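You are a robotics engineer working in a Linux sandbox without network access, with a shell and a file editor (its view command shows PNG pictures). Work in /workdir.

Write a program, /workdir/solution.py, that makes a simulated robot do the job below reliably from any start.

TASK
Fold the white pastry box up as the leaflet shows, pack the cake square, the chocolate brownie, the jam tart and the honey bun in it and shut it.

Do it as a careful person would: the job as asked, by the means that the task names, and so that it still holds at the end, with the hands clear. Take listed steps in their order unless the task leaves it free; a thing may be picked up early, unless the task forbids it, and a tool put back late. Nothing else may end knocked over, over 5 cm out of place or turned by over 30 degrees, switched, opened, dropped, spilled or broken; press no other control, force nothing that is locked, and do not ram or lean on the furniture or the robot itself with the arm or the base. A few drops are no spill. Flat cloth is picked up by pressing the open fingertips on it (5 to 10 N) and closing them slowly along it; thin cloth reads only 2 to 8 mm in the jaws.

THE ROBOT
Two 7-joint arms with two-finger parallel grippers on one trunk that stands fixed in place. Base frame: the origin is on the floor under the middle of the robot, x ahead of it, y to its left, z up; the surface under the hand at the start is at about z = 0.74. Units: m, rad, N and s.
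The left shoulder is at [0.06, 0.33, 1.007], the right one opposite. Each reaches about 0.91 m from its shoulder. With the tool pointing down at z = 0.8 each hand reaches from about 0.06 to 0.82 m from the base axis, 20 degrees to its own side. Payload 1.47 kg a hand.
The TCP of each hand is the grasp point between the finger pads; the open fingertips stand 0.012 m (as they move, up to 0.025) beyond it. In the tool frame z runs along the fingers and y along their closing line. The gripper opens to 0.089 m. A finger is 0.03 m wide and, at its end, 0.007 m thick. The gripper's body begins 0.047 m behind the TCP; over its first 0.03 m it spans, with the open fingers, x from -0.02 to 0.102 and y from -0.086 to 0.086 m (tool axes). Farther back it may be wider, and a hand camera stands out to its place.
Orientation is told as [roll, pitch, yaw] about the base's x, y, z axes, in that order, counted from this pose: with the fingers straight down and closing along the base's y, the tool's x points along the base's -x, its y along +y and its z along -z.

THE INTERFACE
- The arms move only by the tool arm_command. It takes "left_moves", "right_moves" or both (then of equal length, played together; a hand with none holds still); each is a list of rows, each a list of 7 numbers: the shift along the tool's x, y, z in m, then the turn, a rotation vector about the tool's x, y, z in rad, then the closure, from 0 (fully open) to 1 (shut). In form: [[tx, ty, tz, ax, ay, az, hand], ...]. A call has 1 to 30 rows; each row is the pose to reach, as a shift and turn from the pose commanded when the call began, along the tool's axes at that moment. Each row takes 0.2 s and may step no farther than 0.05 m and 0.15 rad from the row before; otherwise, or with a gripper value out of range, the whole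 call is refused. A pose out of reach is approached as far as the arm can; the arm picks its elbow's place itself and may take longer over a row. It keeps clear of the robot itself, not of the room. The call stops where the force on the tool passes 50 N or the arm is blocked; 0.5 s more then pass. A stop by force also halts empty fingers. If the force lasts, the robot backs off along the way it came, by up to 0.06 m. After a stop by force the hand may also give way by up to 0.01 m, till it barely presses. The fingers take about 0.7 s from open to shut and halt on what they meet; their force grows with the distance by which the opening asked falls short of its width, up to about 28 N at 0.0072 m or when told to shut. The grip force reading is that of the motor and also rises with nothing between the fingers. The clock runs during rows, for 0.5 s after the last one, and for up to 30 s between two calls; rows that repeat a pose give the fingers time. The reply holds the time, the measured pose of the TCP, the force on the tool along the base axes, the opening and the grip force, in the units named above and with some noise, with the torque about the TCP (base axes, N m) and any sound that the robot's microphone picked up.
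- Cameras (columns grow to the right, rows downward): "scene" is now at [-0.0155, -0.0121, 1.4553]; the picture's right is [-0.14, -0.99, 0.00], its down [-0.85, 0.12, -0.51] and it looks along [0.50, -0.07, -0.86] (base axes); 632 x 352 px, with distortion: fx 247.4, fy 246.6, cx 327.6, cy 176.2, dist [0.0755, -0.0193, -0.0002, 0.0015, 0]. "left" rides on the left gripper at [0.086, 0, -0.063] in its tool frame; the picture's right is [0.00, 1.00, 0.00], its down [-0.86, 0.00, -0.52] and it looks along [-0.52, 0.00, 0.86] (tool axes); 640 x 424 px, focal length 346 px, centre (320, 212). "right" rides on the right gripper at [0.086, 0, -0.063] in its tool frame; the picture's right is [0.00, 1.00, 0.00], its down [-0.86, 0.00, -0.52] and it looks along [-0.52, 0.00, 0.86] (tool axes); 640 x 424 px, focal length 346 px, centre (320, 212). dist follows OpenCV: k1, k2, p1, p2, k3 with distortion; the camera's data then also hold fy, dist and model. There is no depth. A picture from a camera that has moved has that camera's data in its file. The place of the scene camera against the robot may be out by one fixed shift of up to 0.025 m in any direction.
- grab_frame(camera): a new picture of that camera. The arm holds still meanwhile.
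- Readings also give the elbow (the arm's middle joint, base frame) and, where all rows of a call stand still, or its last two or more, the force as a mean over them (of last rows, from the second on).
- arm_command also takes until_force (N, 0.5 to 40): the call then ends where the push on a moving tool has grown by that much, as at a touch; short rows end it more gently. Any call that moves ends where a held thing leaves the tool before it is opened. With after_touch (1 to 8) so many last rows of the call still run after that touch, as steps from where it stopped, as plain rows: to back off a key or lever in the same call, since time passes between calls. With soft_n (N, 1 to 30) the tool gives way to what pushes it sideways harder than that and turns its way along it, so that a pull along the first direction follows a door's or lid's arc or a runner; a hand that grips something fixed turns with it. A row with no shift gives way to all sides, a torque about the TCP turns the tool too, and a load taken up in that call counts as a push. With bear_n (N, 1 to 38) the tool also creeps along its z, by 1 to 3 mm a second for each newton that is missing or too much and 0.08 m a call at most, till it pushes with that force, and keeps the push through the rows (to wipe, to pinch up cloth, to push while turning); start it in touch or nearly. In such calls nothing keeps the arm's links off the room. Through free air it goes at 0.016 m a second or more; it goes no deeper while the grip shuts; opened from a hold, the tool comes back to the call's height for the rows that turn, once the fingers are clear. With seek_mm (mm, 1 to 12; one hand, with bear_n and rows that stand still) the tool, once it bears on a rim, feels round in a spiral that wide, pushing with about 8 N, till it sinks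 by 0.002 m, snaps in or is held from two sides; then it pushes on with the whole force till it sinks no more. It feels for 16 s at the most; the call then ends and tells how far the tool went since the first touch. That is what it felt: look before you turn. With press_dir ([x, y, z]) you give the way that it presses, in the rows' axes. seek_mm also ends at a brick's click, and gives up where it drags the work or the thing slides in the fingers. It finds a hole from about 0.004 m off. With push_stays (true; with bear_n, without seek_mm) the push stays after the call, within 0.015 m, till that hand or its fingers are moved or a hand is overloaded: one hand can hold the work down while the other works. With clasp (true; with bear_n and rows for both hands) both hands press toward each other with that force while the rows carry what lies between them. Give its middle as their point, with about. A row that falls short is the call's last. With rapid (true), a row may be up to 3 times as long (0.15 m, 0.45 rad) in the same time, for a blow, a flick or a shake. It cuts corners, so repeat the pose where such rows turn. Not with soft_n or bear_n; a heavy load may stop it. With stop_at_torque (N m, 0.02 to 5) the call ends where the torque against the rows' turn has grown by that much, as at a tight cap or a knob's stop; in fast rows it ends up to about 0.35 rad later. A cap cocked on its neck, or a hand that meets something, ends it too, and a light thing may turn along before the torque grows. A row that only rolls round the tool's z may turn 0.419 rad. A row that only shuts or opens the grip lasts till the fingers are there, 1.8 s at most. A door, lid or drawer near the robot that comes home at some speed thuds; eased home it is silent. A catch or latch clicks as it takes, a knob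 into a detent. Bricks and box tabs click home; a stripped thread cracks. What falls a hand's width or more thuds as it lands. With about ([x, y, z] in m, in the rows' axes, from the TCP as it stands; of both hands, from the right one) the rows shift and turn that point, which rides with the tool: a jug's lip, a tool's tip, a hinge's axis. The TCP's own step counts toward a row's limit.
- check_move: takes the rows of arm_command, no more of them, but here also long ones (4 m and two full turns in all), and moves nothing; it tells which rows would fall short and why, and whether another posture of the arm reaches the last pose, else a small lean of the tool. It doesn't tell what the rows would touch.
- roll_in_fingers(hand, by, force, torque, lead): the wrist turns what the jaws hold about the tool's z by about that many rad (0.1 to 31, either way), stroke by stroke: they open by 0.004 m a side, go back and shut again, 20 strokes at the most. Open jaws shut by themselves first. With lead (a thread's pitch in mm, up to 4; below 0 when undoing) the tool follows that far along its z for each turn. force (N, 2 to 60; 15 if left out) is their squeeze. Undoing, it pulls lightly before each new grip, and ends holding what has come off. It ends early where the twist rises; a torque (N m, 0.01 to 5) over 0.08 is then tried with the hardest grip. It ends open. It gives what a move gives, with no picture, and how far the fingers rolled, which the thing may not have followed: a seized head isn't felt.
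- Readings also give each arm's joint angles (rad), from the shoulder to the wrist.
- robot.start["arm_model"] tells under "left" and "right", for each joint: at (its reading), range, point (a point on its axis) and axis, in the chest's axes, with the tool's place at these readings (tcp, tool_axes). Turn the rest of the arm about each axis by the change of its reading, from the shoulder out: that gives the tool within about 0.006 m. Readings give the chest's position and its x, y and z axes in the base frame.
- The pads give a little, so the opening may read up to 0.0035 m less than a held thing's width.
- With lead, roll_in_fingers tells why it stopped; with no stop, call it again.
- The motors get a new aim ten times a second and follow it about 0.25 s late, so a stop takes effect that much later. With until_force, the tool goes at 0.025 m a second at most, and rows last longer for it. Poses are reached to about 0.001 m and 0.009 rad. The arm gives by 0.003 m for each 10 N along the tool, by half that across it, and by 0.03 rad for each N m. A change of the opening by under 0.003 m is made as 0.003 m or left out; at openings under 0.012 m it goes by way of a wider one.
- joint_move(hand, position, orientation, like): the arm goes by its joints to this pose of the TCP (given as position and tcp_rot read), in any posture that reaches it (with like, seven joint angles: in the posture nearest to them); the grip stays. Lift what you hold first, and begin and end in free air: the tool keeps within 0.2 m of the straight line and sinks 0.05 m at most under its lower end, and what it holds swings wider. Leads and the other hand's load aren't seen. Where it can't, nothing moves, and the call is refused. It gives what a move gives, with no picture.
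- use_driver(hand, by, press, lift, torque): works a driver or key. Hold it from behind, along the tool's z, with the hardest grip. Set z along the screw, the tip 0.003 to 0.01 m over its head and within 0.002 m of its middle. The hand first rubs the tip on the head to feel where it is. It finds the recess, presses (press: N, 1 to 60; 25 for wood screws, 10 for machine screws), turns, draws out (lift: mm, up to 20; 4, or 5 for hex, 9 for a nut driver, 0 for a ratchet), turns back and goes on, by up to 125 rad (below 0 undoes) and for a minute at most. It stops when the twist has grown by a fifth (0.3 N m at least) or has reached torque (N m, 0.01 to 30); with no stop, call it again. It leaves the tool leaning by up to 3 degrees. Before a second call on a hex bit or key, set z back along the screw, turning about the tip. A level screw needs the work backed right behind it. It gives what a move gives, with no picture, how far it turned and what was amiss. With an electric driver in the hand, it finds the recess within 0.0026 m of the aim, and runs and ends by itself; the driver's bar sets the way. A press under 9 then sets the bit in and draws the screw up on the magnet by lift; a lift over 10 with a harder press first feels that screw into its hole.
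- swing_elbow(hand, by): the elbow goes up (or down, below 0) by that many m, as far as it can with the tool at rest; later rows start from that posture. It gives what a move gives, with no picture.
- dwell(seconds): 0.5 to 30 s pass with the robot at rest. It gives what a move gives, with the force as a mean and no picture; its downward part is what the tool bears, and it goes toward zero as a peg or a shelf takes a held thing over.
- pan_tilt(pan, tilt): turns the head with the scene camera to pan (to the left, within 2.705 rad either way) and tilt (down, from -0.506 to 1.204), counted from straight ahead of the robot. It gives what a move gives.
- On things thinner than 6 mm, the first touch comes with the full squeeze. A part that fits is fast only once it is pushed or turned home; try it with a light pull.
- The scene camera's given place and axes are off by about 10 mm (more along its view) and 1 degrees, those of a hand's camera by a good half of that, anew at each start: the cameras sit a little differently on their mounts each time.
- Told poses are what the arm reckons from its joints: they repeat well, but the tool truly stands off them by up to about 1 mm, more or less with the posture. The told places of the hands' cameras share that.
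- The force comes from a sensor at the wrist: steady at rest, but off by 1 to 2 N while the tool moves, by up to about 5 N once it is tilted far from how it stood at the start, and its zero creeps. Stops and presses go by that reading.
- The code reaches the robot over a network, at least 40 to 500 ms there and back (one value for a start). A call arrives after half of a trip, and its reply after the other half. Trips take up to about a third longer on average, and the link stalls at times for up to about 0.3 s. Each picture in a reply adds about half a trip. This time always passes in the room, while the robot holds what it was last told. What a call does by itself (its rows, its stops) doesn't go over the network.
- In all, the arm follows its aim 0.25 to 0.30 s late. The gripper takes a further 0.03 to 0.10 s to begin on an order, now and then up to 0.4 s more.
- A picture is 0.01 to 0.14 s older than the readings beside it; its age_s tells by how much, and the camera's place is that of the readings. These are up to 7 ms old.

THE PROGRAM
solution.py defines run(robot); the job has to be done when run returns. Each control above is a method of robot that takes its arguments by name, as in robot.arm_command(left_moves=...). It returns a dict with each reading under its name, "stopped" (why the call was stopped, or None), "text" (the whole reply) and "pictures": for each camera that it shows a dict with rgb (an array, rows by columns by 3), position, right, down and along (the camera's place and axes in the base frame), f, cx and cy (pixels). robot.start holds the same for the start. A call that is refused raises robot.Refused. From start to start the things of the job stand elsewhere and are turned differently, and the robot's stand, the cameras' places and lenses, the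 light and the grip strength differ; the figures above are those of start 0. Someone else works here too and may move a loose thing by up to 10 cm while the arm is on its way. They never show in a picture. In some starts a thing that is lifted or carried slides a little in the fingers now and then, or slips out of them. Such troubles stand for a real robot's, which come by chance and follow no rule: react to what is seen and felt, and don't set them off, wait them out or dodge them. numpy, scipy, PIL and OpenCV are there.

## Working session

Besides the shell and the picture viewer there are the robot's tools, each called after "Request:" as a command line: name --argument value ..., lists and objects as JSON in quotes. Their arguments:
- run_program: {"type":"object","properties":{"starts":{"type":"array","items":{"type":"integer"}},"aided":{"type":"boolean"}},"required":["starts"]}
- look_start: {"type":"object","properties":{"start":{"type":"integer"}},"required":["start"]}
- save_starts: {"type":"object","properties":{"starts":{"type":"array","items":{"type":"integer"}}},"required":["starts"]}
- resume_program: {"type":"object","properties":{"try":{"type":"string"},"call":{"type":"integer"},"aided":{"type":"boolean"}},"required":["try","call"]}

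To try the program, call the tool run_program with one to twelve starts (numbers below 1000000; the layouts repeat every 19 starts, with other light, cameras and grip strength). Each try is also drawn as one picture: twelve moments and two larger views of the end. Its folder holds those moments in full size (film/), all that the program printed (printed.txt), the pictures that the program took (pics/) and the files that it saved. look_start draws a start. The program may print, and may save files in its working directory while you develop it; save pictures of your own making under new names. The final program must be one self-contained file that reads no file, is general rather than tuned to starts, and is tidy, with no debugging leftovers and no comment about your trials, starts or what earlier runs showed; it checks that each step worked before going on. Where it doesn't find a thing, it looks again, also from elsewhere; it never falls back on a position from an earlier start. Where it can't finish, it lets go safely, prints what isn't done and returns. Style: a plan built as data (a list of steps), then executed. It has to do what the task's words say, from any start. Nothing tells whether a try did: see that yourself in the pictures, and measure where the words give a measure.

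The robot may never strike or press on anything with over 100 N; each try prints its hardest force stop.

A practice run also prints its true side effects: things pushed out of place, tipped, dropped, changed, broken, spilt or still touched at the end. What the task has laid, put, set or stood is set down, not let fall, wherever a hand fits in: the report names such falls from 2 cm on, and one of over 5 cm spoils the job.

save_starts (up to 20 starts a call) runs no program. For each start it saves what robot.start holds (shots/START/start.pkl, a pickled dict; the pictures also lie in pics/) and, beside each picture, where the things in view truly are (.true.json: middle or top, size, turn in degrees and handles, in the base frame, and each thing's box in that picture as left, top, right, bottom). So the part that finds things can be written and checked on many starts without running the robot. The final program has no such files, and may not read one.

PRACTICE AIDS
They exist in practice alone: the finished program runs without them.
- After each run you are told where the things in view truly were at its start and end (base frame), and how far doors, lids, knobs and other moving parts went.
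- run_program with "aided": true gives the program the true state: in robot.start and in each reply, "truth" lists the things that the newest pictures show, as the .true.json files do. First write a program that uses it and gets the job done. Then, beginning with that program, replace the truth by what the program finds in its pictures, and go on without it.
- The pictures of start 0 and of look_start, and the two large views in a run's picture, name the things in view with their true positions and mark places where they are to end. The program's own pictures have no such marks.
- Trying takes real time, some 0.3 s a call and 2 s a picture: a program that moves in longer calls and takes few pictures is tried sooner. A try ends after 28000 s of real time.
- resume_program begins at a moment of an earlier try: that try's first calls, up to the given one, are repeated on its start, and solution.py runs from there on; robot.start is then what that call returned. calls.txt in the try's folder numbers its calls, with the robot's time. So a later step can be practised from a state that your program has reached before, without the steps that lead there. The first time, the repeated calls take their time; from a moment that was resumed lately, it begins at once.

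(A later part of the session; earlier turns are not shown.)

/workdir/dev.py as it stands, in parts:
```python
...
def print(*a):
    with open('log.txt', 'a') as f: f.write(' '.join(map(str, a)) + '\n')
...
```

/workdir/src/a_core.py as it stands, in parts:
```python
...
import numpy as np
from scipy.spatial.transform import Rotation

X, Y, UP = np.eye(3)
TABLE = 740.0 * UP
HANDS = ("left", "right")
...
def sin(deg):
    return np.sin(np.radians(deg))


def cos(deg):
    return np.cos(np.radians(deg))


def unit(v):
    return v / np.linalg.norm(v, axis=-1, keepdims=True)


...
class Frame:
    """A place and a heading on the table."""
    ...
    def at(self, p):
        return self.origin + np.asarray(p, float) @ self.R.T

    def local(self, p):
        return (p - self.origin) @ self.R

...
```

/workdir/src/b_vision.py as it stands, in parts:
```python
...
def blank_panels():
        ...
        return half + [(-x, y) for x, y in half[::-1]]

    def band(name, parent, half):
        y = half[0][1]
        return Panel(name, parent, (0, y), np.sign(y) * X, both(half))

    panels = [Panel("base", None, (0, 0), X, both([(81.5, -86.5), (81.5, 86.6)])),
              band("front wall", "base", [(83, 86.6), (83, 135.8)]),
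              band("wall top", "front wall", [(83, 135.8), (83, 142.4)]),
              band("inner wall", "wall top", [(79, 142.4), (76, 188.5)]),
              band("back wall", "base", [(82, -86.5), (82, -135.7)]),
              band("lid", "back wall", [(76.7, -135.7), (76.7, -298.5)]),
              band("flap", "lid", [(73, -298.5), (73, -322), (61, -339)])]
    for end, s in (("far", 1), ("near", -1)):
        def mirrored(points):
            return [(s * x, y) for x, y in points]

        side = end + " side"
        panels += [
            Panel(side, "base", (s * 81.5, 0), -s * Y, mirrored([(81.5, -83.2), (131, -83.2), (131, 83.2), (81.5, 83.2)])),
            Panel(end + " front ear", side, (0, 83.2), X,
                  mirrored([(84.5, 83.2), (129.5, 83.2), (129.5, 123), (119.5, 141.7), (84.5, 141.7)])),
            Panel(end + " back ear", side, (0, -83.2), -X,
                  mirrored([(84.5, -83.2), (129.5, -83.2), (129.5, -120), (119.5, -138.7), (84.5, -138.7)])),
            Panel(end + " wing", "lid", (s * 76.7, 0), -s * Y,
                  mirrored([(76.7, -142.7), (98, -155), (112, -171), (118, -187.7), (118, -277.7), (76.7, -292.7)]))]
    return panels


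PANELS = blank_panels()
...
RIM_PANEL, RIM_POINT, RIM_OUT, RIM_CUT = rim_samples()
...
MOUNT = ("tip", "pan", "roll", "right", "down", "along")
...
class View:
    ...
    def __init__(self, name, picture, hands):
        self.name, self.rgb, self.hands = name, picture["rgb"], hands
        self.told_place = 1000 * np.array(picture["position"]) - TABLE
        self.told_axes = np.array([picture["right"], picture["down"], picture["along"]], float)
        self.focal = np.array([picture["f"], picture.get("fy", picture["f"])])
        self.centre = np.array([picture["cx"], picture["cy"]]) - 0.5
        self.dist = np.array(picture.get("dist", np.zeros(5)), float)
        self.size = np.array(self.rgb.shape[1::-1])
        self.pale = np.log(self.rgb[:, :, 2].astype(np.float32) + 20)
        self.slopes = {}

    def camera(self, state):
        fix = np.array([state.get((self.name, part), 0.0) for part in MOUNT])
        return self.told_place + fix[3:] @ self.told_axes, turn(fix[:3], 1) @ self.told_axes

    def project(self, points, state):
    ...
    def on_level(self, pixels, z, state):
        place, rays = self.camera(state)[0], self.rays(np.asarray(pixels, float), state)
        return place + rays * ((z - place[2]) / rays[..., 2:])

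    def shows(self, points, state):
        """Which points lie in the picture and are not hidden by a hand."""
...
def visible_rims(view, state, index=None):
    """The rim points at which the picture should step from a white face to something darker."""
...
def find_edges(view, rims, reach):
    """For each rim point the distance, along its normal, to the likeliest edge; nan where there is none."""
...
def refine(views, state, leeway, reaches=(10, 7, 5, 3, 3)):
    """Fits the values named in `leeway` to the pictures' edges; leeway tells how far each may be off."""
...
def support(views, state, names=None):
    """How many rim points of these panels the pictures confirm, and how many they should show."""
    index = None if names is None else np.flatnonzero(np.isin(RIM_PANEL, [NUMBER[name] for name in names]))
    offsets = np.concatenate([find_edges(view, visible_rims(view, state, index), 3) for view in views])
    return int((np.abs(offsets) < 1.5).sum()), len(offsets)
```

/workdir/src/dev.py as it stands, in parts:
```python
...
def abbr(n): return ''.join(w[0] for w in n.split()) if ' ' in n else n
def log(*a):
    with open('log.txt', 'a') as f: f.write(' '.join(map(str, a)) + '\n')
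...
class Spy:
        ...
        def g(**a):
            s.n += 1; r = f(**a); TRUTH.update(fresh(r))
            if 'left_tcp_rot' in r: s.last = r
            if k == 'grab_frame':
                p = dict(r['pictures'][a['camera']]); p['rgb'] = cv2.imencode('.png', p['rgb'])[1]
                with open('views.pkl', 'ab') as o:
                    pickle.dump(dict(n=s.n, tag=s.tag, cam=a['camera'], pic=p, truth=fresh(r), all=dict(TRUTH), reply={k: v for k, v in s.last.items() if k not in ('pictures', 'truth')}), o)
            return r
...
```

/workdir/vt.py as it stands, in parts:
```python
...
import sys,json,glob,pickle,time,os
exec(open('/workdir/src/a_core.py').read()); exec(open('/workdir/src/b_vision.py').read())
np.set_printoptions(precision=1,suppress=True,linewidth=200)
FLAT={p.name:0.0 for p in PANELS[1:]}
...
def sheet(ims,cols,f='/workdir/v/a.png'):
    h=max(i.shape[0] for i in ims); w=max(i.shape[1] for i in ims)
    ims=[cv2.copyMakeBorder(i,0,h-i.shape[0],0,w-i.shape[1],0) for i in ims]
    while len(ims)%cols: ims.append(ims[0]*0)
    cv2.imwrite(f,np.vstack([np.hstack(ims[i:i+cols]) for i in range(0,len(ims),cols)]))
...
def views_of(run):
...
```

View /workdir/v/a.png

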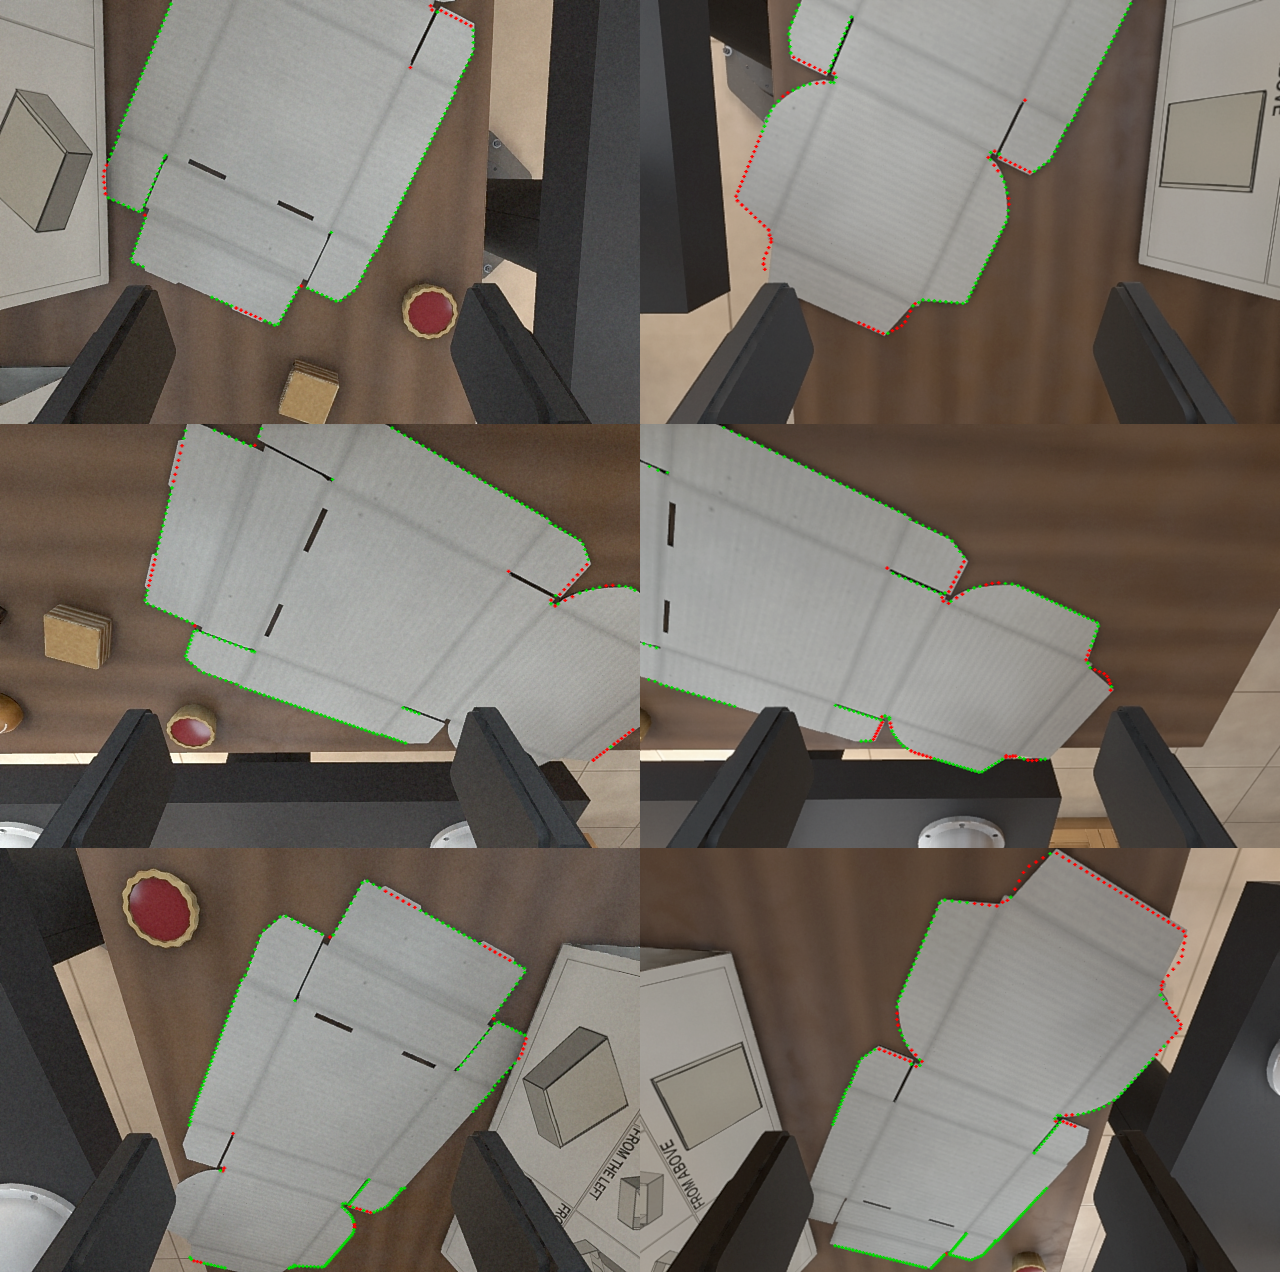

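```bash
cd /workdir && python3 - <<'E'
s=open('src/b_vision.py').read()
s=s.replace("(129.5, -120), (119.5, -138.7), (84.5, -138.7)","(129.5, -123), (119.5, -141.7), (84.5, -141.7)").replace("[(73, -298.5), (73, -322), (61, -339)]","[(73, -298.5), (61, -340)]")
open('src/b_vision.py','w').write(s)
E
cat > t3.py <<'E'
from vt import *
acc=0;cnt=0; rows=[]
xs=np.arange(-145,145,0.25); ys=np.arange(205,-355,-0.25); G=np.stack([*np.meshgrid(xs,ys),np.full((len(ys),len(xs)),3.0)],-1)
for s in (16,9,0,11):
    D=views_of(f'052_start{s}'); V=[d['view'] for d in D if d['tag'].startswith('cal')]; t=D[0]['true']
    st=dict(FLAT,**{k:t[k] for k in('x','y','yaw')})
    lee=dict(x=10,y=10,yaw=3); lee.update({(h,k):(0.7 if i<3 else 5) for h in HANDS for i,k in enumerate(MOUNT)})
    st=refine(V,st,lee,(16,12,8,5,3,3,2)); B=Frame(st['x'],st['y'],st['yaw']); P=B.at(G)
    print(s,np.round([st[k]-t[k] for k in('x','y','yaw')],1),[np.round([st[h,k] for k in MOUNT],2).tolist() for h in HANDS],np.sum([support([v],st) for v in V],0))
    for v in V:
        uv=v.project(P,st).astype(np.float32); im=cv2.remap(v.pale,uv,None,cv2.INTER_CUBIC)
        w=cv2.resize(v.shows(P[::8,::8].reshape(-1,3),st).reshape(P[::8,::8].shape[:2]).astype(np.float32),im.shape[::-1])>0.99
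        w=w/np.linalg.norm(P-v.camera(st)[0],axis=-1)**4
        acc=acc+w*(im-np.percentile(im[w>0],75)); cnt=cnt+w
        r=visible_rims(v,st); off=find_edges(v,r,5); ok=np.isfinite(off)
        q=B.local(v.on_level(r.pixel+np.nan_to_num(off)[:,None]*r.normal,3,st))
        rows+=[(i,e) for i,e,k in zip(r.index,((q-r.flat)*RIM_OUT[r.index]).sum(1),ok) if k]
rows=np.array(rows); key={}
for i in np.unique(rows[:,0]).astype(int): key.setdefault((PANELS[RIM_PANEL[i]].name,tuple(np.round(RIM_OUT[i][:2],2))),[]).append(np.median(rows[rows[:,0]==i,1]))
if len(sys.argv)>1:
  for k,v in key.items(): print(abbr(k[0]),np.array(k[1]),np.round(v,1)[::max(1,len(v)//8)])
im=np.clip((acc/np.maximum(cnt,1e-30)+1.2)/1.3*255,0,255).astype(np.uint8); im=cv2.cvtColor(im,8)
for p in PANELS:
    c=np.array([((x+145)*4,(205-y)*4) for x,y in p.outline]); cv2.polylines(im,[(c*16).astype(np.int32)],True,(0,0,255),1,cv2.LINE_AA,4)
cv2.imwrite('v/a.png',np.hstack([im[:1120,580:],im[1120:,580:]]))
E
python3 t3.py
```

```text
16 [-0.1  2.   0.4] [[-0.02, 0.1, 0.11, 2.66, -4.93, -3.85], [0.09, 0.23, 0.45, 2.11, -1.67, 2.98]] [1181 1310]
9 [0.1 0.7 0.3] [[-0.24, -0.4, -0.42, 1.57, 4.11, 1.66], [0.59, -0.6, -0.05, 1.1, 2.82, 5.43]] [1042 1233]
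0 [-0.3  0.5 -0. ] [[-0.76, 0.19, -0.02, 1.55, 3.0, 11.62], [-0.21, 0.07, -0.1, 2.52, -0.91, -10.15]] [1127 1277]
11 [-0.4  1.4 -0.3] [[-0.06, 0.1, 0.1, -1.15, 7.01, 4.82], [-0.25, 0.38, -0.14, -0.52, 6.34, 1.71]] [1020 1200]
```

View /workdir/v/a.png

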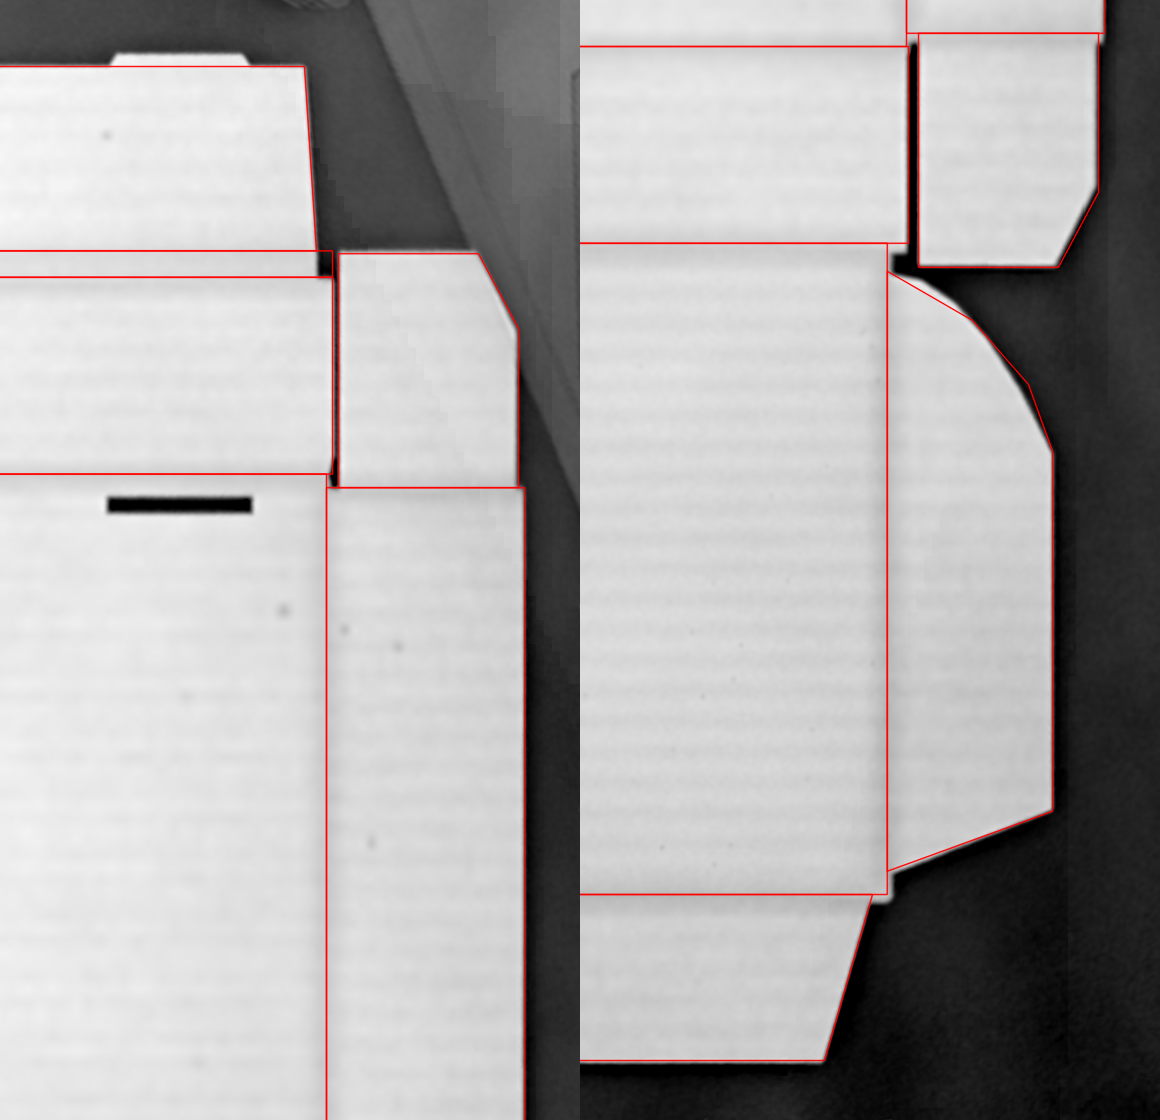

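```bash
cd /workdir && python3 - <<'E'
s=open('src/b_vision.py').read()
s=s.replace("[(83, 135.8), (83, 142.4)]","[(79.3, 135.8), (79.3, 142.4)]").replace("(76.7, -142.7), (98, -155), (112, -171), (118, -187.7), (118, -277.7), (76.7, -292.7)","(76.7, -142), (87, -146), (99, -156), (111, -173), (118, -188), (118, -278), (76.7, -293.5)").replace("[(73, -298.5), (61, -340)]","[(73.5, -298.5), (61.5, -340.5)]").replace("[(79, 142.4), (76, 188.5)]","[(79.3, 142.4), (76.3, 188.5)]")
open('src/b_vision.py','w').write(s)
E
cat > t4.py <<'E'
from vt import *
ims=[];z=[]
for s in (16,9,0,11):
    D=views_of(f'052_start{s}')
    for d in D[6:]:
        im=d['view'].rgb[:,:,::-1]
        if d['tag']=='zone': z.append(im)
        else: ims.append(im[85:265,240:400])
top=np.vstack([np.hstack(ims[:8]),np.hstack(ims[8:16])]) if len(ims)==16 else np.hstack(ims[:8])
cv2.imwrite('v/a.png',np.vstack([top,np.hstack(z[:2]),np.hstack(z[2:])]))
E
python3 t4.py
```

```text
(no output)
```

View /workdir/v/a.png

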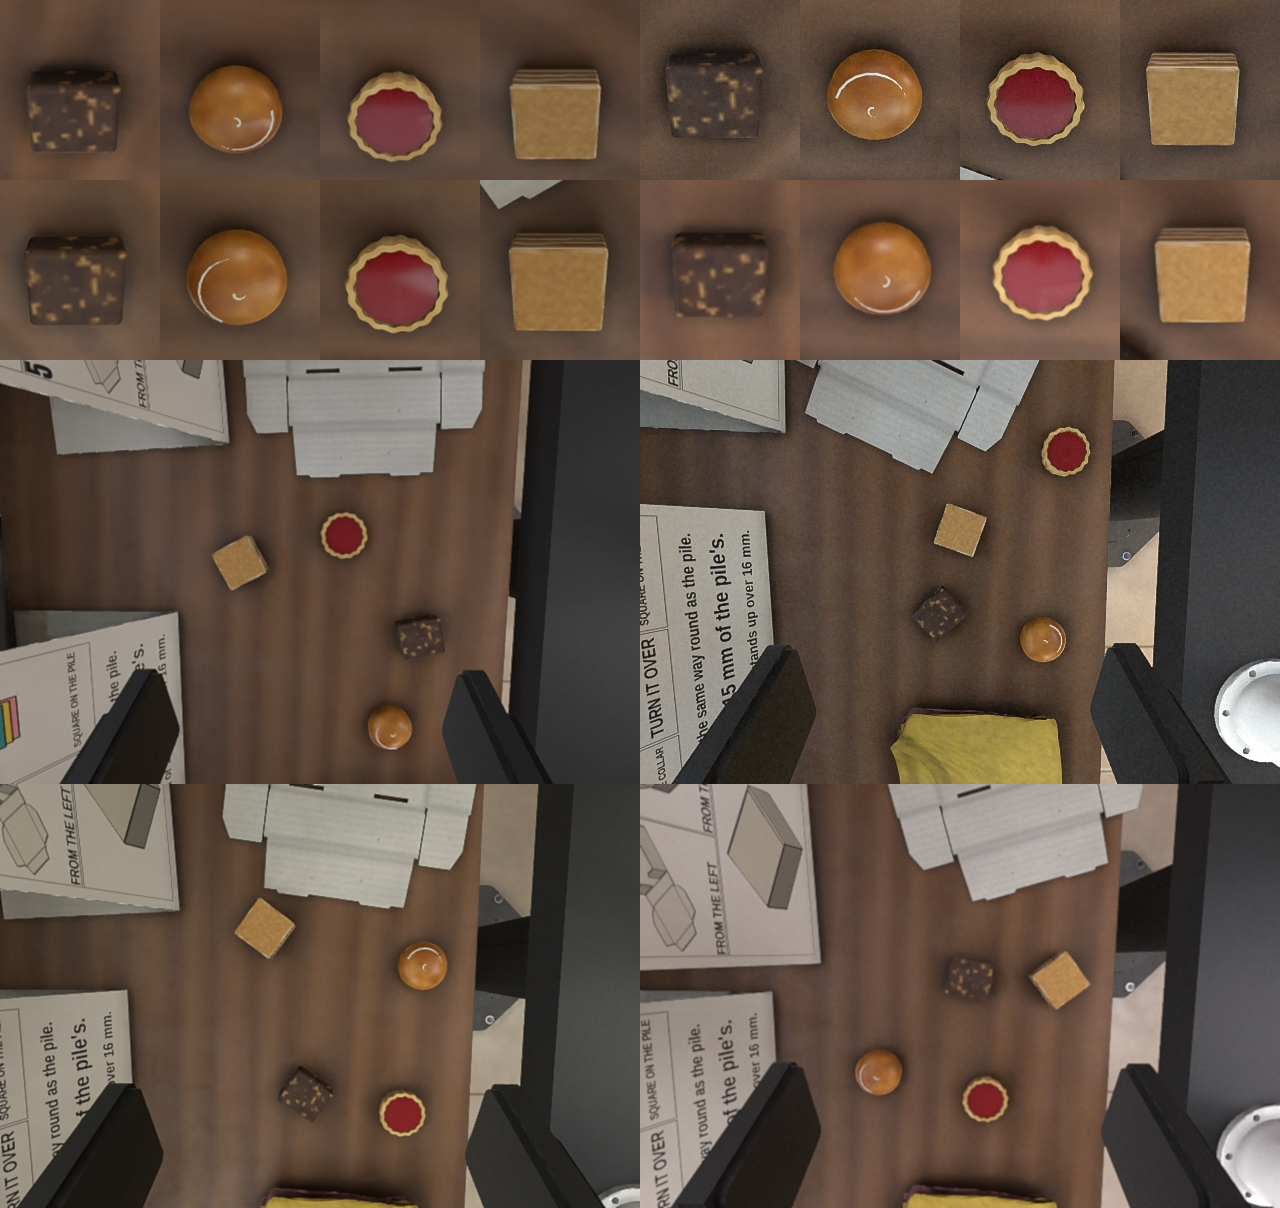

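```bash
cd /workdir && cat > src/b2_things.py <<'E'

# ------------------------------------------------------------- table, leaflet and pastries

def level_grid(xs, ys, z):
    return np.stack([*np.meshgrid(xs, ys, indexing="ij"), np.full((len(xs), len(ys)), float(z))], axis=-1)


def colours_at(view, grid, state):
    """Log brightness, red over green and green over blue at a grid of points; nan where unseen."""
    colours = cv2.remap(view.tones, view.project(grid, state).astype(np.float32), None, cv2.INTER_LINEAR)
    colours[~view.shows(grid, state)] = np.nan
    return colours


def find_wood_edge(views, state, xs, ys, wood_beyond):
    """The straight edge across x at which the table's wood begins or ends, and the share of it that is seen."""
    best = (0, None)
    for yaw in np.arange(-12, 12.1, 0.5):
        frame = Frame(0, ys.mean(), yaw)
        grid = frame.at(level_grid(xs, ys - ys.mean(), 0))
        warmth = np.array([colours_at(view, grid, state)[..., 1:].sum(axis=-1) for view in views])
        step = np.nan_to_num(warmth[:, 4:] - warmth[:, :-4]) * (1 if wood_beyond else -1)
        score = np.tanh(step / 0.2).mean(axis=(0, 2))
        top = np.flatnonzero((score > 0.8 * score.max()) & (np.abs(np.arange(len(score)) - score.argmax()) < 5))
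        if score.max() > best[0]:
            best = (score.max(), Frame(*frame.at((np.average(xs[2:-2][top], weights=score[top]), 0, 0))[:2], yaw))
    return best[1], best[0]


Pastry = namedtuple("Pastry", "name width period tone core corners")


def block(width, depth, height):
    return np.array([(x * depth / 2, y * width / 2, z) for x in (-1, 1) for y in (-1, 1) for z in (0, height)])


def turned_shape(profile):
    return np.array([(r * cos(a), r * sin(a), z) for r, z in profile for a in range(0, 360, 10)])


# width lies along the jaws' closing line; period is the turn that leaves the shape as it was, 0 if round;
# tone is the colour against the table's wood, within `core` of the middle.
PASTRIES = [Pastry("chocolate brownie", 48, 180, (-0.35, -0.12, -0.12), 19, block(47, 41, 22)),
            Pastry("honey bun", 51, 0, (0.25, 0.15, 0.5), 20, turned_shape([(23, 2), (25.5, 8), (22, 16), (14, 22)])),
            Pastry("jam tart", 50, 0, (-0.25, 0.9, -0.45), 15, turned_shape([(21, 0), (24.6, 21)])),
            Pastry("cake square", 45, 90, (0.6, -0.05, 0.2), 19, block(44.5, 44.5, 24))]


def wood_tone(view, state, edge):
    colours = colours_at(view, level_grid(np.arange(edge + 10, edge + 300, 6), np.arange(-500, 400, 6), 0), state)
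    colours = colours[np.isfinite(colours[..., 0])]
    warmth = colours[:, 1:].sum(axis=1)
    return np.median(colours[warmth > np.percentile(warmth, 90) - 0.3], axis=0)


def spot_pastry(view, state, pastry, wood, xs, ys, z=0):
    """Where a patch of the pastry's colour and size lies, and how well it matches, from 0 to 1."""
    colours = colours_at(view, level_grid(xs, ys, z + 19), state) - wood
    alike = np.nan_to_num(np.exp(-0.5 * (((colours - pastry.tone) / (0.25, 0.16, 0.2)) ** 2).sum(axis=-1)))
    pitch = xs[1] - xs[0]
    radius = np.hypot(*np.meshgrid(*[np.arange(-44, 45, pitch)] * 2))
    core, ring = radius < pastry.core, (radius > 33) & (radius < 44)
    match = cv2.filter2D(alike, -1, core / core.sum() - 1.5 * ring / ring.sum(), borderType=cv2.BORDER_CONSTANT)
    match = cv2.GaussianBlur(match, (0, 0), 3 / pitch)
    i, j = np.unravel_index(match.argmax(), match.shape)
    return Frame(xs[i], ys[j], 0), match[i, j]


def fit_pastry(view, state, pastry, place, z=0):
    """Lays the pastry's outline on the picture's edges; gives its place and the share of outline found."""
    slopes = np.stack(np.gradient(cv2.GaussianBlur(view.tones, (0, 0), 1.0), axis=(0, 1))[::-1], axis=-1)

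    def best_near(frame, spread, pitch):
        corners = frame.at(pastry.corners) + z * UP
        pixels = view.project(corners, state)
        hull = cv2.convexHull(pixels.astype(np.float32), returnPoints=False).ravel()
        sides = [(a, b, int(np.linalg.norm(pixels[a] - pixels[b]) / 4) + 1) for a, b in zip(hull, np.roll(hull, -1))]
        points = np.array([corners[a] + (corners[b] - corners[a]) * (k + 0.5) / n for a, b, n in sides for k in range(n)])
        normals = np.array([unit((pixels[b] - pixels[a])[::-1] * (1, -1)) for a, b, n in sides for _ in range(n)])
        seen = view.shows(points, state)
        steps = np.arange(-spread, spread + 0.01, pitch)
        shifts = level_grid(steps, steps, 0).reshape(-1, 3)
        at = view.project(points + shifts[:, None], state).astype(np.float32)
        slope = sum(cv2.remap(slopes[..., k], at, None, cv2.INTER_LINEAR) * normals[:, k:k + 1] for k in (0, 1))
        score = (np.tanh(np.linalg.norm(slope, axis=-1) / 0.06) * seen).sum(axis=1) / max(seen.sum(), 0.4 * len(seen))
        return score.max(), Frame(*(frame.origin + shifts[score.argmax()])[:2], frame.yaw)

    def best(frames, spread, pitch):
        return max((best_near(frame, spread, pitch) for frame in frames), key=lambda found: found[0])

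    _, place = best([Frame(place.x, place.y, yaw) for yaw in range(0, max(pastry.period, 1), 4)], 7, 1.0)
    share, place = best([Frame(place.x, place.y, place.yaw + by) for by in (range(-3, 4) if pastry.period else [0])], 1.5, 0.3)
    return place, share

E
python3 - <<'E'
s=open('/workdir/src/b_vision.py').read()
s=s.replace("""        self.pale = np.log(self.rgb[:, :, 2].astype(np.float32) + 20)
""","""        self.pale = np.log(self.rgb[:, :, 2].astype(np.float32) + 20)
        red, green, blue = np.moveaxis(np.log(self.rgb.astype(np.float32) + 10), 2, 0)
        self.tones = np.dstack([(red + green + blue) / 3, red - green, green - blue])
""")
open('/workdir/src/b_vision.py','w').write(s)
s=open('/workdir/vt.py').read()
s=s.replace("exec(open('/workdir/src/b_vision.py').read())","exec(open('/workdir/src/b_vision.py').read()); exec(open('/workdir/src/b2_things.py').read())")
s+='''
def calib(D):
    V=[d['view'] for d in D if d['tag'].startswith('cal')]; t=D[0]['true']
    st=dict(FLAT,**{k:t[k] for k in('x','y','yaw')})
    lee=dict(x=10,y=10,yaw=3); lee.update({(h,k):(0.7 if i<3 else 5) for h in HANDS for i,k in enumerate(MOUNT)})
    return V,refine(V,st,lee,(16,12,8,5,3,3,2))
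'''
open('/workdir/vt.py','w').write(s)
E
cat > t4.py <<'E'
from vt import *
np.set_printoptions(precision=2)
for s in (16,9,0,11):
    D=views_of(f'052_start{s}'); V,st=calib(D); t0=time.time()
    e,q=find_wood_edge(V[:4],st,np.arange(170,st['x']-60),np.arange(st['y']-150,st['y']+250,8),True)
    l,ql=find_wood_edge(V[:2],st,np.arange(st['x']+110,st['x']+330),np.arange(st['y']-200,st['y']+100,8),False)
    print(s,'edge',np.array([e.x,e.yaw,q]),'leaf',np.array([l.x,l.y,l.yaw,ql]),round(time.time()-t0,1))
    Z=D[6]['view']; w=wood_tone(Z,st,e.x)
    for p in PASTRIES:
        t=D[6]['all'][p.name]; c=np.array(t['centre'])*1000-TABLE
        for d in [D[6]]+[d for d in D if d['tag']==p.name]:
            v=d['view']; t0=time.time()
            tone=np.nanmedian(colours_at(v,level_grid(c[0]+np.arange(-10,11),c[1]+np.arange(-10,11),20),st).reshape(-1,3),0)-w
            f,m=spot_pastry(v,st,p,w,np.arange(e.x,e.x+450,2),np.arange(-200,420,2)); g,sh=fit_pastry(v,st,p,f)
            dy=((g.yaw-(t['yaw']+90))+p.period/2)%p.period-p.period/2 if p.period else 0
            print('  ',p.name[:5],d['tag'][:4],'tone',tone,'spot',(f.origin-c)[:2].round(),'%.2f'%m,'fit',(g.origin-c)[:2].round(1),round(dy),'%.2f'%sh,round(time.time()-t0,1))
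E
python3 t4.py
```

```text
16 edge [205.01   0.5    0.44] leaf [ 540.66 -329.69    3.      0.58] 0.6
   choco zone tone [-0.19 -0.04 -0.09] spot [325. -47.] 0.32 fit [318.3 -41.6] 4 0.40 0.1
   choco choc tone [-0.12 -0.05 -0.11] spot [  9. 155.] 0.28 fit [ 13.4 163.5] 16 0.58 0.2
   honey zone tone [0.19 0.15 0.38] spot [ 5. -2.] 0.49 fit [0.6 2. ] 0 0.97 0.0
   honey hone tone [0.23 0.11 0.23] spot [-7.  2.] 0.52 fit [-0.3  0. ] 0 0.92 0.0
   jam t zone tone [-0.34  0.9  -0.32] spot [0. 1.] 0.70 fit [0.3 0.3] 0 1.00 0.0
   jam t jam  tone [ 0.1   0.38 -0.32] spot [-14.   1.] 0.13 fit [-5.5  0.9] 0 0.76 0.0
   cake  zone tone [ 0.38 -0.01  0.23] spot [1. 1.] 0.60 fit [0.3 0.7] 0 0.99 0.1
   cake  cake tone [ 0.34 -0.01  0.22] spot [1. 1.] 0.52 fit [-0.3  0.7] 0 0.97 0.1
9 edge [255.51   0.5    0.23] leaf [ 603.99 -241.22   -3.5     0.48] 0.7
   choco zone tone [-0.28 -0.06 -0.16] spot [ 141. -247.] 0.51 fit [ 134.1 -243.7] 41 0.49 0.2
   choco choc tone [-0.14 -0.07 -0.17] spot [-183.  111.] 0.43 fit [-175.   119.5] -36 0.37 0.2
   honey zone tone [0.24 0.14 0.31] spot [ 6. -1.] 0.49 fit [-1.5 -0.3] 0 0.98 0.0
   honey hone tone [0.33 0.11 0.18] spot [2. 1.] 0.38 fit [0.8 0. ] 0 0.91 0.0
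   jam t zone tone [-0.33  0.9  -0.35] spot [-1.  0.] 0.77 fit [-1.2  0. ] 0 1.00 0.0
   jam t jam  tone [-0.    0.51 -0.37] spot [-9.  0.] 0.42 fit [-1.  1.] 0 0.99 0.0
   cake  zone tone [ 0.43 -0.02  0.16] spot [-0.  0.] 0.72 fit [-1.2 -1. ] 0 1.00 0.1
   cake  cake tone [ 0.45 -0.02  0.16] spot [-0.  0.] 0.74 fit [-0.5 -0.3] -1 0.99 0.1
0 edge [226.49   0.     0.16] leaf [ 593.32 -278.62    2.      0.57] 0.6
   choco zone tone [-0.22 -0.05 -0.08] spot [-125.  104.] 0.36 fit [-120.5  109.5] 7 0.35 0.1
   choco choc tone [-0.19 -0.05 -0.1 ] spot [151. -42.] 0.41 fit [152.5 -43.9] -55 0.39 0.2
   honey zone tone [0.25 0.14 0.33] spot [0. 5.] 0.52 fit [-0.5 -0.3] 0 0.98 0.0
   honey hone tone [0.11 0.15 0.25] spot [-2.  5.] 0.42 fit [0.5 0.3] 0 0.92 0.0
   jam t zone tone [-0.25  0.89 -0.32] spot [0. 1.] 0.76 fit [0.1 0.7] 0 0.98 0.0
   jam t jam  tone [-0.07  0.5  -0.28] spot [-10.  -1.] 0.14 fit [-1.   0.3] 0 0.98 0.0
   cake  zone tone [0.35 0.01 0.25] spot [-1.  0.] 0.51 fit [ 0.2 -0.6] 0 1.00 0.1
   cake  cake tone [0.25 0.01 0.25] spot [-1.  2.] 0.31 fit [-0.5 -0.3] 0 0.96 0.1
11 edge [256.02   0.     0.16] leaf [ 599.75 -184.02    3.      0.49] 0.6
   choco zone tone [-0.21 -0.04 -0.08] spot [264.   4.] 0.58 fit [260.  -1.] 16 0.52 0.1
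   choco choc tone [-0.11 -0.04 -0.1 ] spot [192.  50.] 0.30 fit [183.5  45.3] -59 0.26 0.2
   honey zone tone [0.21 0.13 0.23] spot [-7. -1.] 0.50 fit [0.9 1.1] 0 0.97 0.0
   honey hone tone [0.34 0.11 0.23] spot [-7. -1.] 0.53 fit [1.2 0.6] 0 0.92 0.0
   jam t zone tone [-0.28  0.86 -0.29] spot [0. 1.] 0.65 fit [0.7 1.3] 0 1.00 0.0
   jam t jam  tone [ 0.24  0.44 -0.29] spot [-12.   1.] 0.15 fit [-3.5  0.9] 0 0.73 0.0
   cake  zone tone [ 0.47 -0.    0.25] spot [1. 0.] 0.73 fit [0.  1.3] 1 0.98 0.1
   cake  cake tone [ 0.5  -0.01  0.24] spot [1. 2.] 0.78 fit [0.7 1. ] 0 0.97 0.1
```

```bash
cd /workdir && python3 - <<'E'
s=open('/workdir/src/b2_things.py').read()
a=s.index('Pastry = namedtuple'); b=s.index('def fit_pastry')
s=s[:a]+'''def block(width, depth, height):
    return np.array([(x * depth / 2, y * width / 2, z) for x in (-1, 1) for y in (-1, 1) for z in (0, height)])


def turned_shape(profile):
    return np.array([(r * cos(a), r * sin(a), z) for r, z in profile for a in range(0, 360, 10)])


# width lies along the jaws' closing line; period is the turn that leaves the shape as it was (0 if round);
# tones are the least and the greatest brightness, red over green and green over blue against the table's wood.
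Pastry = namedtuple("Pastry", "name width period tones corners")
BROWNIE = Pastry("chocolate brownie", 48, 180, [(-0.7, -0.2, -0.35), (0.05, 0.03, -0.04)], block(47, 41, 22))
BUN = Pastry("honey bun", 51, 0, [(0.0, 0.09, 0.15), (0.6, 0.35, 0.8)], turned_shape([(23, 2), (25.5, 8), (22, 16), (14, 22)]))
TART = Pastry("jam tart", 50, 0, [(-0.7, 0.3, -0.8), (0.5, 1.4, -0.1)], turned_shape([(21, 0), (24.6, 21)]))
CAKE = Pastry("cake square", 45, 90, [(0.15, -0.15, 0.08), (0.9, 0.04, 0.5)], block(44.5, 44.5, 24))
PASTRIES = (BROWNIE, BUN, TART, CAKE)


def wood_tone(view, state):
    tones = colours_at(view, level_grid(np.arange(200, 700, 5), np.arange(-500, 450, 5), 0), state)
    tones = tones[np.isfinite(tones[..., 0])]
    return np.median(tones[np.abs(tones[:, 1] - np.percentile(tones[:, 1], 85) + 0.04) < 0.08], axis=0)


def find_pastry(view, state, pastry, xs, ys, z=0):
    """The place of a pastry that stands at height z within this grid, or None."""
    tones = colours_at(view, level_grid(xs, ys, z + 19), state) - wood_tone(view, state)
    amiss = (tones - np.clip(tones, *pastry.tones)) / (0.12, 0.05, 0.08)
    alike = np.nan_to_num(np.exp(-0.5 * (amiss ** 2).sum(axis=-1)))
    pitch = xs[1] - xs[0]
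    sharp = np.nan_to_num(np.tanh((np.linalg.norm(np.gradient(tones, pitch, axis=(0, 1)), axis=(0, 3)) / 0.06) ** 2))
    radius = np.hypot(*np.meshgrid(*[np.arange(-44, 45, pitch)] * 2))

    def mean(image, inner, outer):
        ring = (radius >= inner) & (radius < outer)
        return cv2.filter2D(image, -1, ring / ring.sum(), borderType=cv2.BORDER_CONSTANT)

    core = mean(alike, 0, 17)
    match = np.maximum(core - mean(alike, 33, 44), 0) * mean(sharp, 19, 30)
    match = cv2.GaussianBlur(match, (0, 0), 3 / pitch)
    peaks = np.argwhere((match == cv2.dilate(match, np.ones((9, 9)))) & (core > 0.4) & (match > 0.02))
    for i, j in sorted(peaks, key=lambda peak: -match[tuple(peak)])[:4]:
        place, share = fit_pastry(view, state, pastry, Frame(xs[i], ys[j], 0), z)
        if share > 0.68:
            return place
    return None


'''+s[b:]
open('/workdir/src/b2_things.py','w').write(s)
E
cat > t4.py <<'E'
from vt import *
np.set_printoptions(precision=2)
for s in (16,9,0,11):
    D=views_of(f'052_start{s}'); V,st=calib(D)
    for p in PASTRIES:
        t=D[6]['all'][p.name]; c=np.array(t['centre'])*1000-TABLE; o=[]
        for d in D[6:]:
            v=d['view']; t0=time.time()
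            g=find_pastry(v,st,p,np.arange(200,700,2),np.arange(-200,420,2)); vis=v.shows(c[None],st)[0]
            if g is None: o.append('MISS' if vis else '-'); continue
            dy=((g.yaw-(t['yaw']+90))+p.period/2)%p.period-p.period/2 if p.period else 0
            o.append(f"{'*' if d['tag']==p.name else ''}{(g.origin-c)[:2].round(1)}{round(dy)}/{fit_pastry(v,st,p,g)[1]:.2f}")
        print(s,p.name[:5],*o,round(time.time()-t0,1))
E
python3 t4.py
```

```text
16 choco [ 0.  -0.6]0/0.74 *[ 0.  -0.3]1/0.70 MISS MISS - 1.0
16 honey [0.6 2. ]0/0.97 [-0.7 -4.4]0/0.95 *[-0.3  0. ]0/0.92 [ 182.5 -197.8]0/0.80 - 0.1
16 jam t [0.3 0.3]0/1.00 - - *[-0.3  0.7]0/0.99 - 0.1
16 cake  [0.3 0.7]0/0.99 - - [0.7 1. ]-2/0.91 *[-0.3  0.7]0/0.97 0.3
9 choco MISS MISS [-2.7 -0.3]-1/0.83 - MISS 1.0
9 honey [-1.7  0. ]0/0.98 - *[0.7 0. ]0/0.91 - - 0.1
9 jam t [-1.3  0. ]0/1.00 - - *[-0.7  1. ]0/0.99 [-0.3  0.4]0/0.90 0.1
9 cake  [-1.3 -1. ]0/1.00 [-1.6 -0.3]0/0.99 - - *[-0.3 -0.3]-1/0.99 0.3
0 choco MISS MISS - [-2.3 -0.7]2/0.78 - 1.2
0 honey [-0.7 -0.3]0/0.98 - *[0.7 0. ]0/0.92 - - 0.1
0 jam t [0.  0.7]0/0.98 [-0.3  0.6]0/0.93 MISS *[-0.6  0.6]0/0.99 - 0.1
0 cake  [ 0.3 -0.6]0/1.00 [ -3.5 353. ]29/0.73 [ 0.  -0.3]2/0.85 - *[-0.4 -0.3]0/0.96 0.4
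11 choco MISS MISS - MISS - 0.8
11 honey [1.1 1. ]0/0.97 - *[1.2 0.6]0/0.92 [0.3 0. ]0/0.95 [-10.5  -6.5]0/0.94 0.1
11 jam t [0.7 1.3]0/1.00 [1.6 1.7]0/0.94 - *[0.  0.6]0/0.99 MISS 0.1
11 cake  [-0.3  1.3]1/0.98 [0.4 2. ]1/0.92 - - *[0.7 1. ]0/0.97 0.4
```

```bash
cd /workdir && cat > t5.py <<'E'
from vt import *
np.set_printoptions(precision=2); ims=[]
for s in (16,9,0,11):
    D=views_of(f'052_start{s}'); V,st=calib(D); p=BROWNIE
    t=D[6]['all'][p.name]; c=np.array(t['centre'])*1000-TABLE; o=[]
    for d in D[6:8]:
        v=d['view']; g,sh=fit_pastry(v,st,p,Frame(c[0]+2,c[1]-2,0))
        rng=np.random.default_rng(0); F=[fit_pastry(v,st,p,Frame(c[0]+45*cos(a),c[1]+45*sin(a),0))[1] for a in range(0,360,60)]
        print(s,(g.origin-c)[:2].round(1),round((g.yaw-t['yaw'])%180-90),'%.2f'%sh,np.array(F))
        px=v.project(g.at(p.corners),st); m=px.mean(0).astype(int); r=60 if d['tag']!='zone' else 36; k=150/r
        im=cv2.resize((255*(v.rgb[m[1]-r:m[1]+r,m[0]-r:m[0]+r,::-1]/255)**0.6).astype(np.uint8),(300,300),interpolation=cv2.INTER_CUBIC)
        for q in (px-m+r+0.5)*k-0.5: cv2.circle(im,tuple(map(int,q)),2,(0,255,0),-1)
        ims.append(im)
sheet(ims,4)
E
python3 t5.py
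```

```text
16 [ 0.  -0.7] 0 0.74 [0.32 0.33 0.57 0.38 0.34 0.37]
16 [ 0.4 -2. ] 1 0.70 [0.21 0.34 0.27 0.24 0.24 0.29]
9 [ 2.7 -2.1] 89 0.76 [0.32 0.34 0.36 0.37 0.5  0.43]
9 [-0.3 -0.4] 0 0.66 [0.26 0.3  0.3  0.29 0.39 0.34]
0 [ 0.3 -1.3] 0 0.70 [0.26 0.31 0.29 0.33 0.39 0.31]
0 [-0.4 -0.7] 0 0.74 [0.18 0.29 0.21 0.21 0.31 0.21]
11 [1.4 2.7] -2 0.59 [0.31 0.27 0.26 0.46 0.3  0.25]
11 [1.4 1.7] -1 0.65 [0.28 0.22 0.22 0.31 0.25 0.2 ]
```

View /workdir/v/a.png

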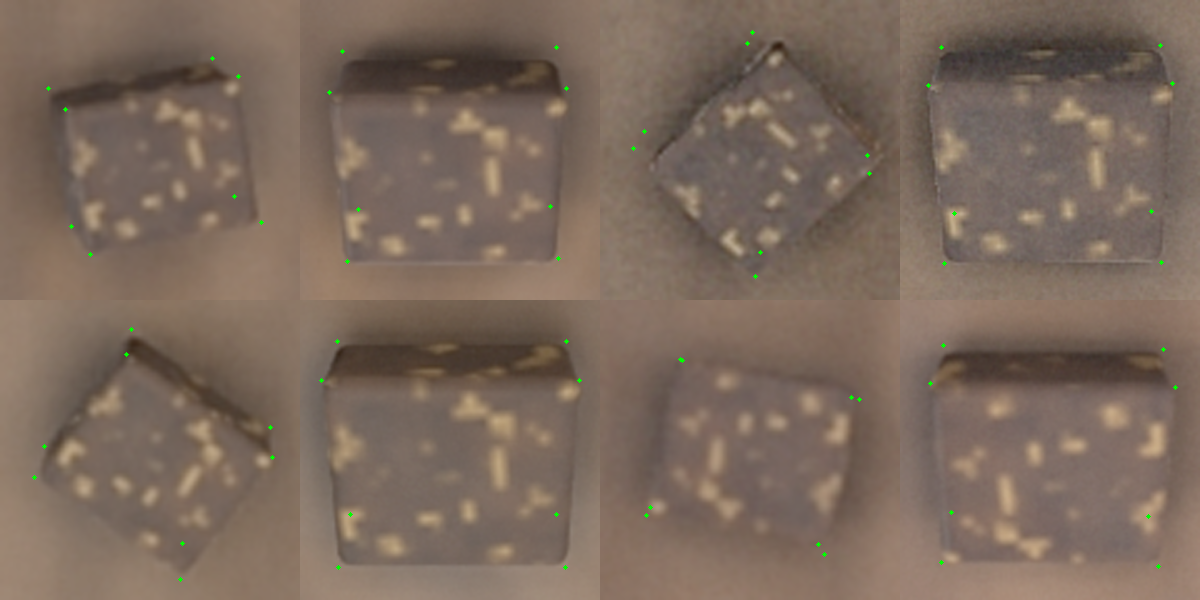

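```bash
cd /workdir && python3 - <<'E'
s=open('/workdir/src/b2_things.py').read()
s=s.replace("cv2.GaussianBlur(view.tones, (0, 0), 1.0), axis=(0, 1))[::-1], axis=-1)","cv2.GaussianBlur(view.tones, (0, 0), 1.0) * np.float32((1, 3, 3)), axis=(0, 1))[::-1], axis=-1)")
s=s.replace("        score = (np.tanh(np.linalg.norm(slope, axis=-1) / 0.06) * seen)","        slope = uniform_filter1d(slope, max(3, len(points) // 12), axis=1, mode=\"wrap\")\n        score = (np.tanh(np.linalg.norm(slope, axis=-1) / 0.08) * seen)")
s=s.replace("block(47, 41, 22)","block(46.5, 40.5, 21.5)")
open('/workdir/src/b2_things.py','w').write(s)
s=open('/workdir/src/a_core.py').read()
s=s.replace("from scipy.spatial","from scipy.ndimage import uniform_filter1d\nfrom scipy.spatial")
open('/workdir/src/a_core.py','w').write(s)
E
python3 t5.py; python3 t4.py
```

```text
16 [0.3 0.3] 0 0.74 [0.32 0.34 0.54 0.36 0.31 0.38]
16 [0.3 0. ] 0 0.69 [0.21 0.36 0.29 0.26 0.23 0.27]
9 [-1.3 -1. ] 0 0.77 [0.32 0.36 0.37 0.35 0.5  0.43]
9 [0.  0.6] -1 0.64 [0.23 0.29 0.3  0.28 0.38 0.34]
0 [ 0. -1.] 0 0.69 [0.24 0.3  0.28 0.29 0.42 0.31]
0 [-0.4 -0.7] 0 0.76 [0.19 0.25 0.22 0.19 0.32 0.2 ]
11 [ 1. -2.] -3 0.59 [0.29 0.31 0.24 0.44 0.28 0.25]
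11 [1.7 2. ] -1 0.64 [0.29 0.25 0.21 0.31 0.25 0.17]
16 choco [0.1 0.3]0/0.74 *[0.3 0. ]0/0.69 MISS MISS - 1.0
16 honey [0.3 2.7]0/0.99 [-0.1 -3.5]0/0.98 *[0.  0.3]0/0.97 - - 0.1
16 jam t [0.3 0.3]0/1.00 - - *[-0.3  0.7]0/0.99 - 0.1
16 cake  [0.3 0.7]0/0.99 - - [1. 1.]-2/0.96 *[-0.3  0.7]0/0.98 0.3
9 choco MISS MISS [-0.7  0. ]-1/0.76 - MISS 0.9
9 honey [-2.   0.3]0/1.00 - *[0.7 0. ]0/1.00 - [ 100.4 -127.9]0/0.74 0.1
9 jam t [-1.3  0. ]0/1.00 - - *[-0.7  1. ]0/1.00 [-0.3  0.6]0/0.91 0.1
9 cake  [-1.3 -1. ]0/1.00 [-1.3 -0.3]0/0.99 - - *[-0.3 -0.3]-1/1.00 0.3
0 choco MISS MISS - [-0.3 -0.7]0/0.79 - 1.0
0 honey [-0.3 -0.3]0/1.00 - *[0.7 0.3]0/0.98 - [173.  -33.7]0/0.71 0.1
0 jam t [0.3 0. ]0/0.99 [-0.3  0. ]0/0.97 MISS *[-0.7  0.3]0/0.99 - 0.1
0 cake  [ 0.  -0.4]-1/0.99 [ -3.2 352.6]31/0.91 [-0.7 -0.3]1/0.93 - *[-0.6  0. ]0/0.98 0.3
11 choco MISS MISS - MISS - 0.8
11 honey [1.1 1.7]0/1.00 - *[2. 0.]0/0.97 [ 0.6 -0.3]0/1.00 [-10.5  -6.7]0/0.99 0.1
11 jam t [0.7 1. ]0/0.99 [1.3 1.7]0/0.98 - *[0.  0.6]0/0.98 MISS 0.1
11 cake  [-0.3  1.3]0/0.98 [0.3 2.3]1/0.96 - - *[1. 1.]0/0.98 0.3
```

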